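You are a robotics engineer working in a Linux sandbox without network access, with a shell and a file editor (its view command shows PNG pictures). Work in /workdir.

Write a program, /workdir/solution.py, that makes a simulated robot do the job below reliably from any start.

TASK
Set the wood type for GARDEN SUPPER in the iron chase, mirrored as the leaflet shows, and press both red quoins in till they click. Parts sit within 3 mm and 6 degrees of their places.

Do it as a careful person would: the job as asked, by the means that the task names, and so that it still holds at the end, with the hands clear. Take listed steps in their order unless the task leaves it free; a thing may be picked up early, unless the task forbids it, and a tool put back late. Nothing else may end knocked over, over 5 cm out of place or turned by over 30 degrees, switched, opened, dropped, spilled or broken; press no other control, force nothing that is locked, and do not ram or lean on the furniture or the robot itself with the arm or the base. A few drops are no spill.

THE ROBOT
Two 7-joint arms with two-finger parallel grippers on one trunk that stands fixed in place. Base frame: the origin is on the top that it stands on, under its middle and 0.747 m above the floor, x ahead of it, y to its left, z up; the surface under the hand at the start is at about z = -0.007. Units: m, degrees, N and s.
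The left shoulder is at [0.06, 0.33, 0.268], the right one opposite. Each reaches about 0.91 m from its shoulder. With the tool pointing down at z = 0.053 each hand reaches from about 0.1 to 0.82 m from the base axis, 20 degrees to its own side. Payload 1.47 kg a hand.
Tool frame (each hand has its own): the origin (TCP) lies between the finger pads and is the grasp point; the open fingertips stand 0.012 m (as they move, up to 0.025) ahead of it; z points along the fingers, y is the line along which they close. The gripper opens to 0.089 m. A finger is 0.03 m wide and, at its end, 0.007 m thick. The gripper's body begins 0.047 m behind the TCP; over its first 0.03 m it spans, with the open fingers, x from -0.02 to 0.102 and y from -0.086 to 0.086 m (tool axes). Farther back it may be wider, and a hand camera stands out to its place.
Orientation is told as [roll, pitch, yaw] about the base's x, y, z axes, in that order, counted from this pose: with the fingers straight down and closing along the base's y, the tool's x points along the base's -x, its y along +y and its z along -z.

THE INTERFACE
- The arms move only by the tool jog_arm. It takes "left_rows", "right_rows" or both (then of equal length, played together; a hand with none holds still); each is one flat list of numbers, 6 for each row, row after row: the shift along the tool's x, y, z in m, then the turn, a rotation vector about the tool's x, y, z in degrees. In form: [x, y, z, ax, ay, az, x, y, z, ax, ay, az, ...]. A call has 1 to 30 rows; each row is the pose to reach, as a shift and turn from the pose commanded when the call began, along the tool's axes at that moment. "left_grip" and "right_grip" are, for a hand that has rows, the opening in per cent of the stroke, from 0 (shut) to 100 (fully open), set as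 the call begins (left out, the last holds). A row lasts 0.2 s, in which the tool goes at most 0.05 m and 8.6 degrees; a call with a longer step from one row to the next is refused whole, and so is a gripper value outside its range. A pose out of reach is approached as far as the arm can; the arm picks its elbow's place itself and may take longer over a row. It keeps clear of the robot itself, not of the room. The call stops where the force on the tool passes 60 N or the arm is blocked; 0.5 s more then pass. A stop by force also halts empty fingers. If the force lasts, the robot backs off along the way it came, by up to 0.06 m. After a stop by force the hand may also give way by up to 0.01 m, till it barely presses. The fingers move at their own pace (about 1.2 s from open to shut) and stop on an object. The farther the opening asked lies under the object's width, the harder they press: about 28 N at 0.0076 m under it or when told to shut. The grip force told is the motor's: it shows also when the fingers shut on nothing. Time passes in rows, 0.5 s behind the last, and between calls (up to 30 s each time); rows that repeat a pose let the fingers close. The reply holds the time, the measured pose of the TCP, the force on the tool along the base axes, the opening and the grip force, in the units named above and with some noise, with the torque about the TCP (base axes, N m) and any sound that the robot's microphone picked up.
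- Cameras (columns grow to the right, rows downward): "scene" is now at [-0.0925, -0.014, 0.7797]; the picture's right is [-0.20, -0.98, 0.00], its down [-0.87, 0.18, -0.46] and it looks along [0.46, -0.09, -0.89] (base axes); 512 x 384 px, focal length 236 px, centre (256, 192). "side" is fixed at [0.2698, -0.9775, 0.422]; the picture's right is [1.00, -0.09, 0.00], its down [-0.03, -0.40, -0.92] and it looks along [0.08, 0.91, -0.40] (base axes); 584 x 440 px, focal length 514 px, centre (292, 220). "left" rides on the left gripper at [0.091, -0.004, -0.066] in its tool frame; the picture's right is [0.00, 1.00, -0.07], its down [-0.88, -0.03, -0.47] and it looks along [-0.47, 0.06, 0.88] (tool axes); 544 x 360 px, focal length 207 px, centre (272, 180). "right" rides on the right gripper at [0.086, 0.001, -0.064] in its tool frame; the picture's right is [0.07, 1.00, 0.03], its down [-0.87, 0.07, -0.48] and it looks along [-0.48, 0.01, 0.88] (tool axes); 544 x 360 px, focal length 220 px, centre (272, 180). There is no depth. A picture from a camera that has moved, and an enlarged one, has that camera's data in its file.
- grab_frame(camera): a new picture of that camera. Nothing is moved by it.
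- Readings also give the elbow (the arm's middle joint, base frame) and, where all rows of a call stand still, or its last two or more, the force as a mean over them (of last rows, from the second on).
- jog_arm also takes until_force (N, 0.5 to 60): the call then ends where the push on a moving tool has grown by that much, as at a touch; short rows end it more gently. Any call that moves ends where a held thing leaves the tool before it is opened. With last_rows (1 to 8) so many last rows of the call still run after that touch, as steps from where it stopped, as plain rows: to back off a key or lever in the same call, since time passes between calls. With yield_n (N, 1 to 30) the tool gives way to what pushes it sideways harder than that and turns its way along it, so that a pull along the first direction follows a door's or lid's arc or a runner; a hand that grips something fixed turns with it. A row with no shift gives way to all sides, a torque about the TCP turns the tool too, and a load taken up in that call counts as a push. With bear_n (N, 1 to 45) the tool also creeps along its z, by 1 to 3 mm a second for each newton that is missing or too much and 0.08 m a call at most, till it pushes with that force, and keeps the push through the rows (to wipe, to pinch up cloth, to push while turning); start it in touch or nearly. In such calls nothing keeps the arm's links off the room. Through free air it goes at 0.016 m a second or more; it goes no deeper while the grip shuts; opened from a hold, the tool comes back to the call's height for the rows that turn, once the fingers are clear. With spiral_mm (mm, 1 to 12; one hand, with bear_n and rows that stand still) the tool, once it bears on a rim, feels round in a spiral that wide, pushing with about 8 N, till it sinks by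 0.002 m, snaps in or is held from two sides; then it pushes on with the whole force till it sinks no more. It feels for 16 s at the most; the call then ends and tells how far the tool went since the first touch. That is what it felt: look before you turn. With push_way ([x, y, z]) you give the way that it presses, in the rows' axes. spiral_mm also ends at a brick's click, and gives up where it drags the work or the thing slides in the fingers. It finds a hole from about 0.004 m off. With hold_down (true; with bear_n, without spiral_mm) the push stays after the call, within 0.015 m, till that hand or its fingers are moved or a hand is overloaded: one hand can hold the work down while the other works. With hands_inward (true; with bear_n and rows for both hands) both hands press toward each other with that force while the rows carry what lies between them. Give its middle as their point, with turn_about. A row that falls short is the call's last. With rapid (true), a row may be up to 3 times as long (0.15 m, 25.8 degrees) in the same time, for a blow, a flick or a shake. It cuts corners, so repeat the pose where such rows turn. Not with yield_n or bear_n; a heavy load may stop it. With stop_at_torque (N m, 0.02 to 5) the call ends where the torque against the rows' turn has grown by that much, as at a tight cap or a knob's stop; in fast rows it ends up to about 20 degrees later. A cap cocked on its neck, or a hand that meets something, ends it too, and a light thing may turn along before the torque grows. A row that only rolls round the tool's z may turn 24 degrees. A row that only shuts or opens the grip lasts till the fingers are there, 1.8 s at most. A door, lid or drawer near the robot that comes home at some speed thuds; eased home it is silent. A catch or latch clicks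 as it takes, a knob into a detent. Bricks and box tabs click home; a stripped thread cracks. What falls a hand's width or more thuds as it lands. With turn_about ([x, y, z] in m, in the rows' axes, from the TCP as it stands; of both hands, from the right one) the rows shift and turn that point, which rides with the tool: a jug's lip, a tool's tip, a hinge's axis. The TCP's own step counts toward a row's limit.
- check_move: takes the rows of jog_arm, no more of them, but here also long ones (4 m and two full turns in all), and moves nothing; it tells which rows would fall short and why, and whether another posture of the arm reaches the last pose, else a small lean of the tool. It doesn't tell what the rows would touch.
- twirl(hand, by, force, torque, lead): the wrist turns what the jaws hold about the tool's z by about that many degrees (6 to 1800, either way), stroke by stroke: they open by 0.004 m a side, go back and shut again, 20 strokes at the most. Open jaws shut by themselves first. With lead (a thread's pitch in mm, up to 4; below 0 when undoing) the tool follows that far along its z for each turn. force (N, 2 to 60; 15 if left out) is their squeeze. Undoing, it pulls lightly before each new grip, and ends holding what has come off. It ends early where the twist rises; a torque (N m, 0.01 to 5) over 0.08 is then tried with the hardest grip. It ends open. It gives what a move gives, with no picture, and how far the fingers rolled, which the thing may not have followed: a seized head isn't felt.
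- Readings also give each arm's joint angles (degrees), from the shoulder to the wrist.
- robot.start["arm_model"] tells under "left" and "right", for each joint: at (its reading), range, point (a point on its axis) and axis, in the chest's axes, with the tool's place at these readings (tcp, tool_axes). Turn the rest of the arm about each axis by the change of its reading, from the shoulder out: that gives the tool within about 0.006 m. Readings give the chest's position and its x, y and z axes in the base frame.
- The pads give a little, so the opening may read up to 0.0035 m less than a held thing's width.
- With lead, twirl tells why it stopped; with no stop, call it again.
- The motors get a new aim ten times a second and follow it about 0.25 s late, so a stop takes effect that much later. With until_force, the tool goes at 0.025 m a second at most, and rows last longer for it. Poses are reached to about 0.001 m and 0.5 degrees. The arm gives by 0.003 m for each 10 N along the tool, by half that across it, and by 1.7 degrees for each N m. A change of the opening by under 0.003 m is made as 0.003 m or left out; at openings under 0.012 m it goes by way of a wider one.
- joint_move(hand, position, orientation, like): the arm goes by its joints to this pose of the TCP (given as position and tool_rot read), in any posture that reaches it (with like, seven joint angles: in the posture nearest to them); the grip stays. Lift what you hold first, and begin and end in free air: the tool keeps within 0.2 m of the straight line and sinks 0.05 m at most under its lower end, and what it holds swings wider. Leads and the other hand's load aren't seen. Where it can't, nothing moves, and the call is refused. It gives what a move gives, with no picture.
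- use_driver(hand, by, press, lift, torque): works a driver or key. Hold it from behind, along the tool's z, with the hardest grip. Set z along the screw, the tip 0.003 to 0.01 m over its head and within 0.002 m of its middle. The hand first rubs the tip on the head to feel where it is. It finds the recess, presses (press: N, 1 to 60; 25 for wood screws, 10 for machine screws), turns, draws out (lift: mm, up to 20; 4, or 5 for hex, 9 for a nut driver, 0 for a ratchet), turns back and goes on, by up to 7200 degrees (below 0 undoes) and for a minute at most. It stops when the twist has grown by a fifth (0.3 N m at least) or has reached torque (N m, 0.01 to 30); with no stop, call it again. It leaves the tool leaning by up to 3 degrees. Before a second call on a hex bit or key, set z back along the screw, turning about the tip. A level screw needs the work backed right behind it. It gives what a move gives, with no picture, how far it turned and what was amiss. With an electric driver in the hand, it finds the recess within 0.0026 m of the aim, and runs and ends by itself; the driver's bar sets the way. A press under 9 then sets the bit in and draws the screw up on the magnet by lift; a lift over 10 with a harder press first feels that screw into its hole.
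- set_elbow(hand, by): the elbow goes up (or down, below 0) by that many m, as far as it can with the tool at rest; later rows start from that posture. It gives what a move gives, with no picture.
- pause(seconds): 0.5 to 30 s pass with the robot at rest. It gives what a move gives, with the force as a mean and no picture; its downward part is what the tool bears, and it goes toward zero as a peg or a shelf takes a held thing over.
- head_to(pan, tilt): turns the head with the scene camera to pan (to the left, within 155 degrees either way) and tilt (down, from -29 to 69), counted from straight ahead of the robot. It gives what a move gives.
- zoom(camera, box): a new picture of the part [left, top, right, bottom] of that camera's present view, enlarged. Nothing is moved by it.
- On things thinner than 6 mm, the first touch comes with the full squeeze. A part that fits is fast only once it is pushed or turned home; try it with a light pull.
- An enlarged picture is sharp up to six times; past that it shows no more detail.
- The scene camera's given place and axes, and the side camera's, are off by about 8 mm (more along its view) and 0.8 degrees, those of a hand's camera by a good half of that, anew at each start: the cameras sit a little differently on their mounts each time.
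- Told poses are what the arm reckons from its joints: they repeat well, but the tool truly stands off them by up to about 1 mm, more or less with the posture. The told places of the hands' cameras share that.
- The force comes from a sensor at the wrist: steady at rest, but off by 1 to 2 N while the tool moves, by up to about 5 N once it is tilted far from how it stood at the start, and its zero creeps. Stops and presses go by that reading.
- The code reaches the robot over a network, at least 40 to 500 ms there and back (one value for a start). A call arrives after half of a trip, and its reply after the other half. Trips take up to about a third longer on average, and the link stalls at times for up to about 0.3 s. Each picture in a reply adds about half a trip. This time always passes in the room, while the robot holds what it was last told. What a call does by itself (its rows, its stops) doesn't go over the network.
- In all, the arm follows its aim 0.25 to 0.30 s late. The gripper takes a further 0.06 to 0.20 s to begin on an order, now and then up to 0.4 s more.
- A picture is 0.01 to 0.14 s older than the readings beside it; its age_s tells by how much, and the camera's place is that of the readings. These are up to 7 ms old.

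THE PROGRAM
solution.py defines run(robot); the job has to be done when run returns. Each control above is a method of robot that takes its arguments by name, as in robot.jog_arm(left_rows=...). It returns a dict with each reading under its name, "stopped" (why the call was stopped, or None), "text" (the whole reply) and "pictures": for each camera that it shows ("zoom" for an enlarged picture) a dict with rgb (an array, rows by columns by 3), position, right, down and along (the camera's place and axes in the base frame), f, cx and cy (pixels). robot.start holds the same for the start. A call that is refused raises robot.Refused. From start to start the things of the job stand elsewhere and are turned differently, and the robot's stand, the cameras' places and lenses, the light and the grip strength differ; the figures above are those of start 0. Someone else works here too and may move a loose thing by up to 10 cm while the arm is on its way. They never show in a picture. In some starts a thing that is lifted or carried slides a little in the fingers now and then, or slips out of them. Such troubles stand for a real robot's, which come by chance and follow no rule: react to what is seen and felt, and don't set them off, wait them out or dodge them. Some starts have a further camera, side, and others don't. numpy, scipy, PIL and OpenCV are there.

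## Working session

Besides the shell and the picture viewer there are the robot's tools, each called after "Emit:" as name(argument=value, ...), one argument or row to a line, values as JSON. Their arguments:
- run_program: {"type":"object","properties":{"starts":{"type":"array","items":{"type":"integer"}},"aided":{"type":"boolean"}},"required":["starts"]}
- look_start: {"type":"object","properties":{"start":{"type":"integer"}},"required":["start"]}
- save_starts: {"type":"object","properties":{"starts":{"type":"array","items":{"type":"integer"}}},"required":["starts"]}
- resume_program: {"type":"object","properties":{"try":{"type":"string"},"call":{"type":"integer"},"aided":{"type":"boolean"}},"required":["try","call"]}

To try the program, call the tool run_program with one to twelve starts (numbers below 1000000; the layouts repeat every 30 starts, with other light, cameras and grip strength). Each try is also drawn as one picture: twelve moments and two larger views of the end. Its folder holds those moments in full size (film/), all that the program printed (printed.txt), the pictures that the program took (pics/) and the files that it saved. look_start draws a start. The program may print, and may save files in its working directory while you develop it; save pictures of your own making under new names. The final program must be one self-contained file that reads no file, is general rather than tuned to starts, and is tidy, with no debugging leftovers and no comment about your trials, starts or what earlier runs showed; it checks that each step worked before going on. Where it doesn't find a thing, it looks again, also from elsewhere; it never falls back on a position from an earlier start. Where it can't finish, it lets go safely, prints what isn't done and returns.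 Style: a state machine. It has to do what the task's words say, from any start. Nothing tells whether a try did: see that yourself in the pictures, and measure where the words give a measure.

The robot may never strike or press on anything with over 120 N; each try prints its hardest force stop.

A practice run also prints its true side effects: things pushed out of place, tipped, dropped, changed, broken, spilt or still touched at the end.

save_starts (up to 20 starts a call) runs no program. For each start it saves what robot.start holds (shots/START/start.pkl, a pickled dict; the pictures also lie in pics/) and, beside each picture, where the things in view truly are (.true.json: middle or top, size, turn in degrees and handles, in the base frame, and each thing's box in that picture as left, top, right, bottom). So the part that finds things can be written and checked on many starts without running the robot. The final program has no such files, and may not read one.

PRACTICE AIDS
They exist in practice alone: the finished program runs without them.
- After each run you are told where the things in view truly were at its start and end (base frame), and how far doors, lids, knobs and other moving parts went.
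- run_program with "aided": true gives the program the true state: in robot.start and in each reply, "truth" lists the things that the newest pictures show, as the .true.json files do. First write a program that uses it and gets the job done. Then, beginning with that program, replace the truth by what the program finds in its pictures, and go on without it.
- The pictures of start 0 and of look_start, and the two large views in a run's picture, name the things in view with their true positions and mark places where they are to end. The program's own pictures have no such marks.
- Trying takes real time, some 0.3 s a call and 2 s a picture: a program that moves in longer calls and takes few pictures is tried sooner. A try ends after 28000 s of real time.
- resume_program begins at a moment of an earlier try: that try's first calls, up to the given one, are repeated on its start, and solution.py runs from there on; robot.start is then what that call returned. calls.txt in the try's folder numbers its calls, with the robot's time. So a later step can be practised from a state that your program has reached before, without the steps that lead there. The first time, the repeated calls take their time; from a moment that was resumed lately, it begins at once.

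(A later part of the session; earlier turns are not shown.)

```bash
cd /workdir && wc -l src/*.py && cat src/a_base.py && cat src/c_view.py
```

```text
   131 src/a_base.py
   228 src/b_shapes.py
   309 src/c_view.py
   333 src/d_find.py
   231 src/e_arm.py
   275 src/f_room.py
   189 src/g_plan.py
   694 src/h_job.py
  2390 total
import copy
import itertools
import re
from functools import lru_cache, partial

import cv2
import numpy as np
from scipy import ndimage
from scipy.optimize import least_squares
from scipy.spatial.transform import Rotation

MM = 1e-3


# ---------------------------------------------------------------- poses (4 x 4 matrices)

def shift(x=0.0, y=0.0, z=0.0):
    pose = np.eye(4)
    pose[:3, 3] = x, y, z
    return pose


def turn(x=0.0, y=0.0, z=0.0):
    """A turn by a rotation vector in degrees."""
    pose = np.eye(4)
    pose[:3, :3] = cv2.Rodrigues(np.radians([x, y, z]))[0]
    return pose


def inv(pose):
    return np.linalg.inv(pose)


def apply(pose, points):
    return np.asarray(points, float) @ pose[:3, :3].T + pose[:3, 3]


def placed(pose, position):
    """The same orientation at another position."""
    pose = pose.copy()
    pose[:3, 3] = position
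    return pose


def rotvec(pose):
    return Rotation.from_matrix(pose[:3, :3]).as_rotvec(degrees=True)


def yaw_of(pose):
    return np.degrees(np.arctan2(pose[1, 0], pose[0, 0]))


def wrap(angle):
    return (angle + 180) % 360 - 180


def norm(vector):
    return np.linalg.norm(vector, axis=-1)


def unit(vector):
    return vector / (norm(vector)[..., None] + 1e-12)


def levelled(pose):
    return placed(turn(z=yaw_of(pose)), pose[:3, 3])


def between(one, other, part):
    """The pose that part of the way from one to the other."""
    leg = inv(one) @ other
    return one @ shift(*leg[:3, 3] * part) @ turn(*rotvec(leg) * part)


def angle_between(one, other):
    return norm(rotvec(inv(one) @ other))


def grid(*axes):
    return np.array(list(itertools.product(*axes)), float)


def apart(a, b):
    """Horizontal distance of two poses."""
    return norm(a[:2, 3] - b[:2, 3])


def resting_frames(pose):
    """The four quarter turns of a box's own axes that bring its most upward face to the top."""
    return sorted(CUBE_TURNS, key=lambda frame: -(pose @ frame)[2, 2])[:4]


CUBE_TURNS = [np.round(turn(*vector)) for vector in Rotation.create_group("O").as_rotvec(degrees=True)]


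class Box:
    """A solid box: the pose of its middle, its half sizes and a rounded padding that counts for distances."""

    def __init__(self, pose, half, padding=0.0):
        self.pose, self.half, self.padding = pose, np.asarray(half, float), padding

    @classmethod
    def between(cls, low, high, padding=0.0):
        low, high = np.asarray(low, float), np.asarray(high, float)
        return cls(shift(*(low + high) / 2), abs(high - low) / 2, padding)

    def moved(self, pose):
        return Box(pose @ self.pose, self.half, self.padding)

    def reframed(self, frame):
        """The same box, told in axes that differ by quarter turns."""
        return Box(self.pose @ frame, self.half @ abs(frame[:3, :3]))

    def grown(self, by):
        return Box(self.pose, self.half + by)

    def corners(self):
        return apply(self.pose, grid((-1, 1), (-1, 1), (-1, 1)) * self.half)

    def distance(self, points):
        """Signed distance of points from the surface."""
        over = abs(apply(inv(self.pose), points)) - self.half
        return norm(np.maximum(over, 0)) + np.minimum(over.max(axis=-1), 0) - self.padding

    def hides(self, points, eye):
        back = inv(self.pose)
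        points = apply(back, points)
        way = apply(back, eye) - points + 1e-12
        a, b = (-self.half - points) / way, (self.half - points) / way
        enter, leave = np.minimum(a, b).max(axis=1), np.maximum(a, b).min(axis=1)
        return (enter < leave) & (leave > 0) & (enter < 1)


# ---------------------------------------------------------------- pictures and edge fitting

def redness(rgb):
    return (rgb[..., 0] - rgb[..., 1:].max(axis=-1)) / (rgb[..., 0] + 10)


def woodness(rgb, shade_proof=0.55):
    """High on bare wood and low on a glyph, also in shade and glare."""
    return np.log(rgb[..., 0] + 6) - shade_proof * np.log(rgb[..., 2] + 6)


class View:
    """A picture with its camera. `mount` corrects the told camera pose; `screens` hide what is behind them."""

    def __init__(self, picture, mount=None, screens=()):
        axes = np.stack([picture["right"], picture["down"], picture["along"]], axis=1)
        self.told = shift(*picture["position"])
        self.told[:3, :3] = Rotation.from_matrix(axes).as_matrix()
        self.mount = np.eye(4) if mount is None else mount
        self.screens = list(screens)
        self.focal = picture["f"]
        self.centre = np.array([picture["cx"], picture["cy"]]) - 0.5
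        self.rgb = cv2.GaussianBlur(np.asarray(picture["rgb"], np.float32), (0, 0), 0.8)
        self.size = np.array(self.rgb.shape[1::-1])

    @property
    def pose(self):
        return self.told @ self.mount

    @property
    def eye(self):
        return self.pose[:3, 3]

    def told_from(self, frame):
        """The same view, with all places told in that frame."""
        view = copy.copy(self)
        view.told, view.screens = inv(frame) @ self.told, [box.moved(inv(frame)) for box in self.screens]
        return view

    def project(self, points):
        local = apply(inv(self.pose), points)
        return self.centre + self.focal * local[..., :2] / np.maximum(local[..., 2:], 1e-3)

    def on_level(self, pixels, z):
        """Where the rays of these pixels meet the level z."""
        flat = (np.asarray(pixels, float) - self.centre) / self.focal
        rays = np.concatenate([flat, np.ones_like(flat[..., :1])], axis=-1) @ self.pose[:3, :3].T
        return self.eye + rays * (z - self.eye[2]) / np.minimum(rays[..., 2:], -0.05)

    def pixel_size(self, point):
        return apply(inv(self.pose), point)[2] / self.focal

    def frames(self, points, margin=3):
        pixels = self.project(points)
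        return ((pixels >= margin) & (pixels <= self.size - 1 - margin)).all(axis=-1)

    def shows(self, points, screens=()):
        seen = self.frames(points)
        for box in itertools.chain(self.screens, screens):
            seen &= ~box.hides(points, self.eye)
        return seen

    def sample(self, pixels):
        return cv2.remap(self.rgb, pixels.astype(np.float32), None, cv2.INTER_LINEAR,
                         borderMode=cv2.BORDER_REPLICATE)

    def colours(self, points):
        return self.sample(self.project(points)[None])[0]

    def flatten(self, plane, columns, rows, step):
        """The picture laid out on the x-y plane of a pose: x along the columns, y along the rows."""
        x, y = np.meshgrid(np.arange(columns) - (columns - 1) / 2, np.arange(rows) - (rows - 1) / 2)
        return self.sample(self.project(apply(plane, np.stack([x, y, 0 * x], axis=-1) * step)))


class Edges:
    """The picture's edges that lie nearest to the outline of a shape, searched within `reach` pixels."""

    def __init__(self, view, shape, pose, reach, screens=()):
        points, tangents, tones, lines = shape.outline(apply(inv(pose), view.eye), reach > 4)
        seen = view.shows(apply(pose, points), screens)
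        self.share_seen = seen.mean()
        self.points, self.tones, self.lines = points[seen], tones[seen], lines[seen]
        pixels = view.project(apply(pose, self.points))
        along = unit(view.project(apply(pose, self.points + tangents[seen] * 1e-4)) - pixels)
        self.normals = along[:, ::-1] * [1, -1]
        self.offsets, self.found = np.zeros(len(pixels)), np.zeros(len(pixels), bool)
        if len(pixels):
            self._search(view, pixels, along, reach)
        self.pixels = pixels + self.normals * self.offsets[:, None]

    def _search(self, view, pixels, along, reach):
        steps = np.arange(-np.ceil(2 * reach) - 2, np.ceil(2 * reach) + 3) / 2
        across = pixels[:, None] + steps[None, :, None] * self.normals[:, None]
        profile = np.mean([view.sample(across + k * along[:, None]) for k in (-1.5, 0, 1.5)], axis=0)
        profile = np.dstack([profile, -60 * woodness(profile, 0.8), -60 * woodness(profile, 0.4), 100 * redness(profile)])
        slope = profile[:, 2:] - profile[:, :-2]
        pooled, count = slope.copy(), np.ones(len(slope))
        for k in (-2, -1, 1, 2):
            same = np.roll(self.lines, k) == self.lines
            pooled += np.roll(slope, k, axis=0) * same[:, None, None]
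            count += same
        strength = np.choose(self.tones[:, None], [norm(pooled[..., :3]), *np.moveaxis(pooled[..., 3:], -1, 0)])
        strength = strength / count[:, None]
        before, here, after = strength[:, :-2], strength[:, 1:-1], strength[:, 2:]
        merit = ((here >= before) & (here > after)) * here * np.exp(-(steps[2:-2] / reach) ** 2 * 1.5)
        best = np.arange(len(merit)), merit.argmax(axis=1)
        bend = before[best] - 2 * here[best] + after[best] - 1e-6
        self.offsets = steps[2:-2][best[1]] + np.clip((before[best] - after[best]) / bend, -1, 1) / 4
        self.found = (merit[best] > 0) & (here[best] > 1.0 + 2.0 / np.sqrt(count))

    def hits(self, within=0.9):
        return self.found & (abs(self.offsets) < within)


def fit_edges(views, shape, pose, reach, loose, screens=()):
    """Moves a shape onto the edges in the views, from up to `reach` metres off.

    `loose` tells how far each unknown may be off: x, y, z (mm) and turns about them (degrees), then,
    if given, the size (per cent) and the camera's mount (mm, degrees), which is set in the views.
    Returns the pose, which includes any change of size, and the share of the outline found there.
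    """
    spread = np.zeros(13)
    spread[:len(loose)] = loose
    spread *= [MM] * 3 + [np.pi / 180] * 3 + [0.01] + [MM] * 3 + [np.pi / 180] * 3
    gone = np.zeros(13)
    for part in (1, 1, 0.7, 0.5, 0.3, 0.15, 0, 0):
        reaches = [max(2.0, part * reach / view.pixel_size(pose[:3, 3])) for view in views]
        edges = [Edges(view, shape, pose, r, screens) for view, r in zip(views, reaches)]
        for _ in range(3):
            matrix, pull = np.eye(13), -gone
            for view, edge, r in zip(views, edges, reaches):
                slopes, misses = _edge_equations(view, edge, pose)
                slopes = slopes * spread
                weights = edge.found / (1 + (misses / (0.25 * r)) ** 2) / (0.5 * r) ** 2
                matrix = matrix + slopes.T @ (slopes * weights[:, None])
                pull = pull - slopes.T @ (misses * weights)
            step = np.linalg.solve(matrix, pull)
            gone = gone + step
            step = step * spread
            grow = np.diag([1 + step[6]] * 3 + [1])
            pose = placed(turn(*np.degrees(step[3:6])) @ pose @ grow, pose[:3, 3] + step[:3])
            for view in views:
                view.mount = view.mount @ shift(*step[7:10]) @ turn(*np.degrees(step[10:]))
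    hits = np.concatenate([Edges(view, shape, pose, 2.5, screens).hits() for view in views])
    return pose, hits.sum() / max(len(hits), 30)


def _edge_equations(view, edge, pose):
    camera = view.pose
    points = apply(pose, edge.points)
    local = apply(inv(camera), points)
    misses = ((view.project(points) - edge.pixels) * edge.normals).sum(axis=1)
    depth = -(edge.normals * local[:, :2]).sum(axis=1, keepdims=True) / local[:, 2:]
    by_local = np.hstack([edge.normals, depth]) * view.focal / local[:, 2:]
    by_point = by_local @ camera[:3, :3].T
    arms = points - pose[:3, 3]
    return np.hstack([by_point, np.cross(arms, by_point), (arms * by_point).sum(axis=1, keepdims=True),
                      -by_local, -np.cross(local, by_local)]), misses


def outline_match(views, shape, pose, screens=()):
    """The share of a shape's edges that the pictures show; a short edge counts as much as a long one."""
    shares = []
    for view in views:
        edges = Edges(view, shape, pose, 2.5, screens)
        hits = edges.hits(max(1.0, 0.35 * MM / view.pixel_size(pose[:3, 3])))
        shares += [hits[edges.lines == line].mean() for line in set(edges.lines) if (edges.lines == line).sum() > 2]
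    return sum(shares) / max(len(shares), 4 * len(views))


def edge_maps(view, point, slack):
    """How clearly each pixel lies within `slack` of an edge, for 12 directions; and the maps' scale."""
    shrink = min(1.0, view.pixel_size(point) / (0.5 * MM))
    dy, dx = np.gradient(np.log(cv2.resize(view.rgb, None, fx=shrink, fy=shrink, interpolation=cv2.INTER_AREA) + 12),
                         axis=(0, 1))
    x, y = np.meshgrid(np.arange(-4, 5), np.arange(-4, 5))
    maps = []
    for angle in np.arange(12) * np.pi / 12:
        cos, sin = np.cos(angle), np.sin(angle)
        line = np.exp(-(x * cos + y * sin) ** 2 - (x * x + y * y) / 16)
        maps.append(norm(cv2.filter2D(dx * cos + dy * sin, -1, line / line.sum())))
    maps = np.array(maps, np.float32)
    maps = np.maximum(maps - np.roll(maps, 6, axis=0), 0) / (maps + 0.03)
    spread = np.ones((2 * int(slack * shrink / view.pixel_size(point)) + 1,) * 2)
    return np.array([(one + cv2.dilate(one, spread)) / 2 for one in maps]), shrink


def sweep(views, boxes, offsets, slack):
    """Slides boxes by the offsets. Returns, for each box and offset, how well the rim of its z face lies on edges."""
    scores = np.zeros((len(boxes), len(offsets)))
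    for view in views:
        maps, shrink = edge_maps(view, boxes[0].pose[:3, 3], slack)
        maps = np.pad(maps, ((0, 0), (1, 1), (1, 1)))
        moves = (offsets @ view.pose[:3, :3]).T.astype(np.float32)
        for score, box in zip(scores, boxes):
            rim = [line_points(a, b, np.sqrt(norm(b - a) * 0.6 * MM)) for a, b in rectangle((0, 0), box.half[:2], box.half[2])]
            points, ways = join_lines(rim)[:2]
            along = view.project(apply(box.pose, points + ways * MM)) - view.project(apply(box.pose, points))
            directions = np.round(np.arctan2(along[:, :1], -along[:, 1:]) * 12 / np.pi).astype(int) % 12
            local = apply(inv(view.pose) @ box.pose, points).T.astype(np.float32)[:, :, None] + moves[:, None]
            columns, rows = (np.clip((local[k] / local[2] * view.focal + float(view.centre[k]) + 0.5) * shrink + 1,
                                     0, maps.shape[2 - k] - 1).astype(int) for k in (0, 1))
            score += maps[directions, rows, columns].mean(axis=0) / len(views)
    return scores


def best_places(scores, offsets, count, spacing):
    """The best (box number, offset) pairs of a sweep that lie that far from each other."""
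    best, places = scores.max(axis=0), []
    while len(places) < count and best.max() > 0:
        at = best.argmax()
        places.append((scores[:, at].argmax(), offsets[at]))
        best = best * (norm(offsets - offsets[at]) > spacing)
    return places


def split_size(pose):
    """A pose that includes a change of size, as a rigid pose and that factor."""
    factor = norm(pose[:3, 0])
    return pose @ np.diag([1 / factor] * 3 + [1]), factor


def red_patches(view, z, smallest, largest):
    """Red patches of about that area, as (pose with x along the patch, length, width) on the level z."""
    red = cv2.GaussianBlur(redness(view.rgb), (0, 0), 1.0)
    patches = []
    for level in (0.65, 0.55, 0.45, 0.35, 0.25):
        for contour in cv2.findContours((red > level).astype(np.uint8), cv2.RETR_LIST, cv2.CHAIN_APPROX_NONE)[0]:
            if len(contour) < 16 or cv2.contourArea(contour, True) > 0:
                continue
            points = (view.on_level(contour[:, 0], z)[:, :2] / MM).astype(np.float32)
            middle, sides, angle = cv2.minAreaRect(points)
            area = cv2.contourArea(cv2.convexHull(points)) * MM ** 2
            pose = shift(middle[0] * MM, middle[1] * MM, z) @ turn(z=angle + 90 * (sides[1] > sides[0]))
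            if smallest < area < largest and all(apart(pose, p[0]) > 2 * MM for p in patches):
                patches.append((pose, max(sides) * MM, min(sides) * MM))
    return patches


# ---------------------------------------------------------------- finding the chase and the leaflet

def find_chase(view, shape, z, contents=()):
    """The chase's pose from its two red seats and its walls, or None."""
    seats = [p for p, length, _ in red_patches(view, z, 2e-4, 14e-4) if 0.03 < length < 0.065]
    best, best_share = None, 0.55
    for one, other in itertools.permutations(seats, 2):
        way = other[:3, 3] - one[:3, 3]
        if not 0.055 < norm(way) < 0.085 or min(abs(unit(way) @ p[:3, 0]) for p in (one, other)) < 0.96:
            continue
        middle = (one[:3, 3] + other[:3, 3]) / 2
        for factor in (2 * SEAT[0] * shape.scale / norm(way), 1.0):
            guess = shift(*view.eye + (middle - view.eye) * factor) @ turn(z=np.degrees(np.arctan2(way[1], way[0])))
            guess = guess @ shift(y=-SEAT[1] * shape.scale)
            pose, _ = fit_edges([view], shape, guess, 12 * MM, (30, 30, 30, 0.2, 0.2, 5))
            screens = [box.moved(pose) for box in contents]
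            pose, share = fit_edges([view], shape, pose, 2 * MM, (10, 10, 10, 1, 1, 2), screens)
            if share > best_share:
                best, best_share = pose, share
        if best_share > 0.85:
            break
    return best


def calibrate(views, shape, z):
    """Works out the mount of the camera that took these views of the chase.

    Returns the chase's pose, its size against the shape's, the share of its edges found and the mount; or None.
    """
    sightings = [(view, find_chase(view, shape, z)) for view in views]
    sightings = [(view, pose) for view, pose in sightings if pose is not None]
    if len(sightings) < 4:
        return None
    corners = shape.bounds.corners()
    first = sightings[0][1]

    def unpack(x):
        return shift(*x[:3] * MM) @ first @ turn(z=x[3]), 1 + x[4] / 100, shift(*x[5:8] * MM) @ turn(*x[8:])

    def misses(x):
        pose, factor, mount = unpack(x)
        seen = [apply(view.told @ mount, apply(inv(view.pose) @ p, corners) * factor) for view, p in sightings]
        return np.r_[np.ravel(seen - apply(levelled(pose), corners * factor)) / MM, x[5:8] / 10, x[8:]]

    pose, factor, mount = unpack(least_squares(misses, np.zeros(11), loss="soft_l1").x)
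    views = [view for view, _ in sightings]
    for view in views:
        view.mount = mount
    pose = levelled(pose) @ np.diag([factor] * 3 + [1])
    pose, share = fit_edges(views, shape, pose, 1.5 * MM, (5, 5, 5, 0, 0, 2, 2, 3, 3, 3, 0.3, 0.3, 0.3))
    return *split_size(pose), share, views[0].mount


def find_leaflet(view, chase, table):
    """The room that the leaflet takes up behind the chase, as a box; or None."""
    shape = LeafletShape()
    poses = [shift(*chase[:2, 3], table) @ turn(z=yaw) @ turn(y=LEAFLET_LEAN - 90) @ np.diag([size] * 3 + [1])
             for yaw in range(-16, 17, 2) for size in np.arange(0.85, 1.16, 0.05)]
    offsets = grid(np.arange(0.12, 0.36, 0.005), np.arange(-0.15, 0.15, 0.005), [0])
    scores = sweep([view], [Box(pose @ shift(shape.half[0]), shape.half) for pose in poses], offsets, 5 * MM)
    fits = [fit_edges([view], shape, shift(*offset) @ poses[number], 12 * MM, (10, 10, 0, 0, 3, 2, 3))
            for number, offset in best_places(scores, offsets, 4, 0.015)]
    pose, share = max(fits, key=lambda fit: fit[1], default=(None, 0))
    if share < 0.4:
        return None
    pose, size = split_size(pose @ shape.bounds.pose)
    return Box(pose, shape.bounds.half * size)
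```

```bash
cd /workdir && cat src/d_find.py
```

```text
# ---------------------------------------------------------------- finding the parts

class Part:
    """A part as it was seen. `faced` tells that its top face was seen, so the pose is known in full."""

    def __init__(self, shape, pose, score, faced=True):
        self.shape, self.kind, self.pose, self.score, self.faced = shape, shape.kind, pose, score, faced

    @property
    def box(self):
        return self.shape.bounds.moved(self.pose)

    @property
    def upright(self):
        return self.faced and self.pose[2, 2] > 0.8

    @property
    def credible(self):
        return self.score > 0.7

    def coincides(self, other):
        """Whether both are sightings of one thing."""
        return any(a.box.distance([*b.pose[:2, 3], a.pose[2, 3]]) < 1 * MM for a, b in ((self, other), (other, self)))


def distinct(parts):
    kept = []
    for part in sorted(parts, key=lambda p: -p.score):
        if not any(part.coincides(other) for other in kept):
            kept.append(part)
    return kept


def level_map(view, z, step):
    """The view laid out on the level z: the picture, where it is valid, and each pixel's place."""
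    corners = view.on_level(np.array([(0, 0), (0, 1), (1, 0), (1, 1)]) * (view.size - 1), z)
    corners = np.clip(corners, *(view.on_level(view.size / 2, z) + [[-0.3], [0.3]]))
    low, high = corners.min(axis=0), corners.max(axis=0)
    x, y = np.meshgrid(np.arange(low[0], high[0], step), np.arange(low[1], high[1], step))
    places = np.dstack([x, y, np.full_like(x, z)])
    return view.sample(view.project(places)), view.shows(places.reshape(-1, 3)).reshape(x.shape), places


def peaks(values, width, least, most):
    """Row and column of the highest local maxima."""
    rows, columns = np.nonzero((values == ndimage.maximum_filter(values, width)) & (values > least))
    return sorted(zip(rows, columns), key=lambda at: -values[at])[:most]


TEMPLATE_STEP = 1.25 * MM


@lru_cache(maxsize=None)
def glyph_templates(slope):
    """Every glyph at every turn as seen along y with that slope, in groups of one window size."""
    groups = []
    for width, kinds in ((32, [kind for kind in GLYPHS if kind != "leaf"]), (48, ["leaf"])):
        ticks = (np.arange(2 * width) - width + 0.5) * TEMPLATE_STEP / 2
        grid = np.dstack(np.meshgrid(ticks, ticks))
        labels, patterns, masks = [], [], []
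        for kind in kinds:
            shape = part_shape(kind, 1.0)
            for angle in range(0, 180, 5) if shape.reversible else range(0, 360, 10):
                axes = turn(z=angle)[:2, :2]
                ink, wood = (cv2.resize(cv2.GaussianBlur(m.astype(np.float32), (0, 0), 1.0), (width, width),
                                        interpolation=cv2.INTER_AREA).ravel()
                             for m in shape.face_seen(grid @ axes, np.array([0, slope]) @ axes))
                mask = (ink + wood > 0.75).astype(np.float32)
                labels.append((kind, angle))
                patterns.append(unit((wood - wood @ mask / mask.sum()) * mask))
                masks.append(mask)
        groups.append((width, labels, np.array(patterns), np.array(masks)))
    return groups


def glyph_guesses(view, point, normal, scale):
    """Template matches on the plane through a point, as (correlation, kind, pose of the glyph's top)."""
    sight = point - view.eye
    if unit(sight) @ normal > -0.35:
        return []
    away = unit(sight - normal * (sight @ normal) + np.cross(normal, (1e-6, 2e-6, 3e-6)))
    plane = shift(*point)
    plane[:3, :3] = np.stack([np.cross(away, normal), away, normal], axis=1)
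    step, guesses = TEMPLATE_STEP * scale, []
    for width, labels, patterns, masks in glyph_templates(min(2, round(-2 * (sight @ away) / (sight @ normal)) / 2)):
        slack = width // 3
        side = width + 2 * slack
        patch = woodness(view.flatten(plane, 2 * side, 2 * side, step / 2))
        patch = cv2.resize(patch - patch.mean(), (side, side), interpolation=cv2.INTER_AREA)
        windows = np.lib.stride_tricks.sliding_window_view(patch, (width, width)).reshape(-1, width * width)
        area = masks.sum(axis=1)
        scatter = windows ** 2 @ masks.T - (windows @ masks.T) ** 2 / area
        match = windows @ patterns.T / np.sqrt(np.maximum(scatter, 0) + 0.03 ** 2 * area)
        for i in np.argsort(-match.max(axis=0))[:6]:
            row, column = np.array(divmod(match[:, i].argmax(), 2 * slack + 1)) - slack
            kind, angle = labels[i]
            guesses.append((match[:, i].max(), kind, plane @ shift(column * step, row * step) @ turn(z=angle)))
    return guesses


def glyph_match(view, shape, pose, screens=()):
    """Correlation of the picture with the face of a block at that pose."""
    eye = apply(inv(pose), view.eye)
    x, y = np.meshgrid(*(np.arange(-h, h, 0.5 * MM) for h in shape.half[:2]))
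    points = np.stack([x.ravel(), y.ravel(), np.full(x.size, shape.half[2] + shape.relief)], axis=1)
    ink, wood = shape.face_seen(points, (points - eye)[:, :2] / (eye - points)[:, 2:])
    points = apply(pose, points)
    used = (ink | wood) & view.shows(points, screens)
    if eye[2] < 0 or used.mean() < 0.5:
        return 0.0
    seen, expected = woodness(view.colours(points[used])), wood[used] * 1.0
    return np.mean((seen - seen.mean()) * expected) / (np.hypot(seen.std(), 0.03) * expected.std() + 1e-9)


def fit_part(views, shape, pose, reach, loose, screens=()):
    """The part, moved onto the edges in the views and scored."""
    pose, share = fit_edges(views, shape, pose, reach, loose, screens)
    if shape.relief:
        return Part(shape, pose, 0.7 * max(glyph_match(view, shape, pose, screens) for view in views) + 0.3 * share)
    return Part(shape, pose, outline_match(views, shape, pose, screens))


def best_of(parts, least=-1.0):
    return max((part for part in parts if part is not None and part.score > least), key=lambda p: p.score, default=None)


def body_colours(views, shape, pose):
    points = apply(pose, grid((-0.85, -0.4, 0, 0.4, 0.85), (-0.6, 0.6), (-0.6, 0.6)) * shape.half)
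    return np.concatenate([view.colours(points) for view in views])


def identify_block(view, point, normals, scale):
    """The block whose glyph lies near that point and faces about one of these ways, or None."""
    guesses = glyph_guesses(view, point, normals[0], scale)
    if max((guess[0] for guess in guesses), default=0) < 0.45:
        return None
    for normal in normals[1:]:
        guesses += glyph_guesses(view, point, normal, scale)
    guesses.sort(key=lambda guess: -guess[0])
    tried, found = [], []
    for match, kind, top in guesses:
        if match < max(0.6, guesses[0][0] - 0.12) or len(tried) == 4:
            break
        shape = part_shape(kind, scale)
        if any(kind == k and (shape.reversible or top[:3, 0] @ t[:3, 0] > 0.7) for k, t in tried):
            continue
        tried.append((kind, top))
        found.append(fit_part([view], shape, top @ shift(z=-shape.half[2] - shape.relief), 2 * MM, (5, 5, 4, 6, 6, 8)))
    return best_of(found, 0.68)


def confirm_block(views, view, block):
    """A block that was found in one of the views, fitted to them all; None if they disagree."""
    shape, ray = block.shape, unit(block.pose[:3, 3] - view.eye)
    others = [other for other in views if other is not view]
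    top = shift(z=shape.half[2] + shape.relief)
    square = resting_frames(block.pose)[0]
    fits = []
    for guess in (block.pose, levelled(block.pose @ top @ square) @ inv(top @ square)):
        guess = max((shift(*ray * d * MM) @ guess for d in sorted(np.arange(-15, 16, 1.5), key=abs)),
                    key=lambda pose: sum(glyph_match(other, shape, pose) for other in others))
        fits.append(fit_part(views, shape, guess, 2.5 * MM, (6, 6, 6, 12, 12, 12)))
    return best_of(fits, 0.72)


def find_blocks(view, ground, scale):
    """Blocks that stand with the glyph up, level or leaning."""
    picture, valid, places = level_map(view, ground + 3 * MM + 23.3 * MM * scale, 1.0 * MM)
    wood = cv2.GaussianBlur(woodness(picture), (0, 0), 0.9)
    dy, dx = np.gradient(wood) * ndimage.binary_erosion(valid, iterations=3)
    weight = 1 / (dx * dx + dy * dy + 0.06 ** 2)
    xx, xy, yy = (cv2.GaussianBlur(product * weight, (0, 0), 8) for product in (dx * dx, dx * dy, dy * dy))
    busy = (xx + yy) / 2 - np.hypot((xx - yy) / 2, xy)
    normals = unit(np.array([(0, 0, 1), (0.28, 0, 1), (-0.28, 0, 1), (0, 0.28, 1), (0, -0.28, 1)]))
    blocks = []
    for at in peaks(busy * valid, 13, 0.025, 24):
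        if all(block.box.distance(places[at] - (0, 0, 8 * MM)) > 0 for block in blocks):
            block = identify_block(view, places[at], normals, scale)
            blocks += [block] * (block is not None)
    return blocks


def strip_guesses(view, ground, scale):
    """Poses of dark bars of a strip's size, best first."""
    step = 1.0 * MM
    half = part_shape("strip", scale).half
    top = ground + 4 * MM + 2 * half[2]
    picture, valid, places = level_map(view, top, step)
    shade = cv2.GaussianBlur(np.log(picture[..., 1] + picture[..., 2] + 10), (0, 0), 1.0)
    slopes = np.dstack(np.gradient(shade)[::-1]) * ndimage.binary_erosion(valid, iterations=3)[..., None]
    side = int(np.hypot(*valid.shape))
    middle = (np.array(valid.shape[::-1]) - 1) / 2
    origin = places[0, 0] + (*middle * step, 0)
    length, width = round(2 * half[0] / step), 2 * half[1] / step
    rows, guesses = np.arange(side), []
    for angle in np.arange(0, 180, 2.5):
        plane = shift(*origin) @ turn(z=angle)
        warp = np.c_[plane[:2, :2], middle - plane[:2, :2] @ [side / 2, side / 2]]
        along, across = (np.tanh(cv2.warpAffine((slopes @ plane[:2, k]).astype(np.float32), warp, (side, side),
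                                                flags=cv2.WARP_INVERSE_MAP | cv2.INTER_LINEAR) / 0.07) for k in (0, 1))
        runs = cv2.blur(across * (1 - 0.7 * abs(along)), (length // 3, 1))
        rises, falls = (cv2.dilate(sign * runs, np.ones((3, 1))) for sign in (1, -1))
        eye = apply(inv(plane), view.eye) / step
        flank = (eye[1] + side / 2 - rows) * 2 * half[2] / (view.eye[2] - ground)
        upper, lower = (np.clip(np.round(rows + sign * (width / 2 + np.maximum(sign * flank, 0))), 0, side - 1).astype(int)
                        for sign in (1, -1))
        bar = np.minimum(rises[upper], falls[lower])
        thirds = [np.roll(bar, k * (length // 3), axis=1) for k in (-1, 0, 1)]
        score = (np.min(thirds, axis=0) + np.mean(thirds, axis=0)) / 2
        if score.max() > 0.25:
            for row, column in peaks(score, 25, 0.25, 4):
                place = shift((column - side / 2) * step, (row - side / 2) * step, -half[2])
                guesses.append(Part(part_shape("strip", scale), plane @ place, score[row, column]))
    return [guess.pose for guess in distinct(guesses)[:8]]


def fit_strip(views, shape, guess, ground):
    """The strip that lies along a guess, or beside it, as the guess may be its shadow; or None."""
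    stereo = len(views) > 1
    guess = placed(levelled(guess), (*guess[:2, 3], ground + shape.half[2]))
    turns = [turn(z=yaw) @ turn(y=pitch) for yaw in np.arange(-3.75, 4, 1.25) for pitch in ((-3, 0, 3) if stereo else [0])]
    offsets = grid(np.arange(-24, 25, 2), np.arange(-21, 22, 1.5), (0, 3, 6, 9) if stereo else [4]) * MM @ guess[:3, :3].T
    scores = sweep(views, [Box(guess @ one, shape.half) for one in turns], offsets, 1.0 * MM)
    loose = (3, 3, 3, 6, 6, 2) if stereo else (3, 3, 2, 1, 1, 2)
    strip = best_of(fit_part(views, shape, shift(*offset) @ guess @ turns[number], 1.5 * MM, loose)
                    for number, offset in best_places(scores, offsets, 6 if stereo else 3, 4 * MM))
    if strip and stereo:
        on_edge = shift(z=-1 * MM) @ strip.pose @ turn(x=90)
        strip = best_of([fit_part(views, shape, on_edge, 2 * MM, loose)], strip.score + 0.1) or strip
    if strip is None or strip.score < 0.5 or np.median(woodness(body_colours(views, shape, strip.pose), 1.0)) < 0.15:
        return None
    return strip


def stripe_seen(view, shape, pose):
    """Whether the top face of a quoin at that pose shows and bears the stripe."""
    if unit(apply(inv(pose), view.eye) - (0, 0, shape.half[2]))[2] < 0.2:
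        return False
    x = np.linspace(-0.8, 0.8, 15) * STRIPE_HALF[0] * shape.scale
    lanes = [np.median(redness(view.colours(apply(pose, np.c_[x, 0 * x + y * MM, 0 * x + shape.half[2]]))))
             for y in range(-7, 8)]
    return min(lanes[4:11]) < min(max(lanes[:4]), max(lanes[11:])) * 0.5


def find_quoins(views, ground, scale):
    """Quoins on any face."""
    shape, quoins = part_shape("quoin", scale), []
    rests = [turn(z=angle) @ roll for angle in (0, -20, 20) for roll in (turn(), turn(x=90))]
    for patch, length, _ in red_patches(views[0], ground + 12 * MM, 3e-4, 32e-4):
        if not 0.04 < length < 0.09 or any(quoin.box.distance(patch[:3, 3]) < 0 for quoin in quoins):
            continue
        fits = [fit_edges(views, Silhouette(shape), patch @ rest, 6 * MM, (6, 6, 5, 6, 6, 10)) for rest in rests]
        pose, share = max(fits, key=lambda fit: fit[1])
        colours = body_colours(views, shape, pose)
        orange = np.median(colours[:, 1] - colours[:, 2]) > 0.12 * np.median(colours[:, 0])
        if share < 0.5 or orange or np.percentile(redness(colours), 70) < 0.45:
            continue
        faces = [pose @ turn(x=angle) for angle in (0, 90, 180, 270)]
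        faced = best_of(fit_part(views, shape, face, 2.5 * MM, (4, 4, 4, 8, 8, 5))
                        for face in faces if any(stripe_seen(view, shape, face) for view in views))
        quoins.append(faced or Part(shape, pose, share, faced=False))
    return quoins


def fit_tumbled(views, shape, poses, offsets, count, spacing, screens):
    """Blocks fitted by their outlines alone, from the best places to which these poses can be slid; the best first."""
    scores = sweep(views, [Box(pose, shape.half).reframed(resting_frames(pose)[0]) for pose in poses], offsets, 1.5 * MM)
    places = (best_places(scores, offsets, count, spacing) if spacing else
              [(number, offsets[scores[number].argmax()]) for number in np.argsort(-scores.max(axis=1))[:count]])
    return distinct(fit_body(views, shape, shift(*offset) @ poses[number], screens) for number, offset in places)


def fit_body(views, shape, pose, screens):
    pose, _ = fit_edges(views, Silhouette(shape), pose, 3 * MM, (4, 4, 4, 8, 8, 8), screens)
    return Part(shape, pose, outline_match(views, Silhouette(shape), pose, screens), faced=False)


def ink_share(views, shape, pose, screens):
    """How much of a block's face looks like a glyph and not like bare wood; None if no view shows that face."""
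    wood = np.percentile(woodness(body_colours(views, shape, pose), 1.0), 60)
    points = apply(pose, grid(*[np.linspace(-0.75, 0.75, 9)] * 2, [1]) * shape.half)
    colours = [view.colours(points)[view.shows(points, screens)] for view in views
               if unit(apply(inv(pose), view.eye) - (0, 0, shape.half[2]))[2] > 0.2]
    return np.mean(woodness(np.vstack(colours), 1.0) < wood - 0.45) if sum(map(len, colours)) > 25 else None


def find_tumbled(views, shape, middle, radius, grounds, known):
    """A block of that shape that lies or leans on any face near a point, and is none of the known boxes; or None."""
    rolls = (turn(x=90), turn(y=90), turn(x=180))
    rests = [shift(*middle[:2], -apply(roll, shape.bounds.corners())[:, 2].min()) @ turn(z=yaw) @ roll
             for yaw in range(0, 180, 9) for roll in rolls]
    offsets = grid(*[np.arange(-radius, radius, 2.5 * MM)] * 2, grounds)
    spots = offsets + (*middle[:2], 12 * MM)
    wooden = np.mean([woodness(view.colours(spots), 1.0) > 0.35 for view in views], axis=0) > 0.4
    offsets = offsets[np.all([wooden] + [box.distance(spots) > 5 * MM for box in known], axis=0)]
    if not len(offsets):
        return None
    screens = [box.grown(-0.5 * MM) for box in known if box.distance(spots).min() < 0.03]
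    blocks = fit_tumbled(views, shape, rests, offsets, 10, 8 * MM, screens)
    leans = [turn(x=angle) for angle in (-40, -20, 0, 20, 40)] + [turn(y=angle) for angle in (-40, -20, 20, 40)]
    for block in blocks[:3]:
        poses = [placed(turn(z=yaw) @ lean @ roll, block.pose[:3, 3])
                 for yaw, lean, roll in itertools.product(range(0, 180, 10), leans, rolls)]
        blocks += fit_tumbled(views, shape, poses, grid(*[np.arange(-10, 11, 2) * MM] * 3), 10, 0, screens)
        if best_of(blocks, 0.8):
            break
    block = best_of((block for block in blocks if all(box.distance(block.pose[:3, 3]) > 5 * MM for box in screens)), 0.3)
    if block is None:
        return None
    long_axis = np.eye(3)[shape.half.argmax()]
    faces = [fit_body(views, shape, block.pose @ turn(*long_axis * angle), screens) for angle in (0, 90, 180, 270)]
    shares = [ink_share(views, shape, face.pose, screens) for face in faces]
    block = faces[np.argmax([0.15 * face.score if share is None else share for face, share in zip(faces, shares)])]
    seen = [(view, identify_block(view, apply(block.pose, (0, 0, shape.half[2])), [block.pose[:3, 2]], shape.scale))
            for view in views]
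    return best_of(confirm_block(views, view, one) for view, one in seen if one) or block


def find_parts(views, ground, scale, strips=()):
    """The parts in one view, or in several views of one place. `strips` are poses where to expect one."""
    parts = []
    for view in views:
        for block in find_blocks(view, ground, scale):
            if len(views) == 1:
                parts.append(block)
            elif not any(part and part.kind == block.kind and part.coincides(block) for part in parts):
                parts.append(confirm_block(views, view, block))
    parts += find_quoins(views, ground, scale)
    for guess in (*strips, *(strip_guesses(views[0], ground, scale) if len(views) == 1 else ())):
        parts.append(fit_strip(views, part_shape("strip", scale), guess, ground))
    return distinct(part for part in parts if part)
```

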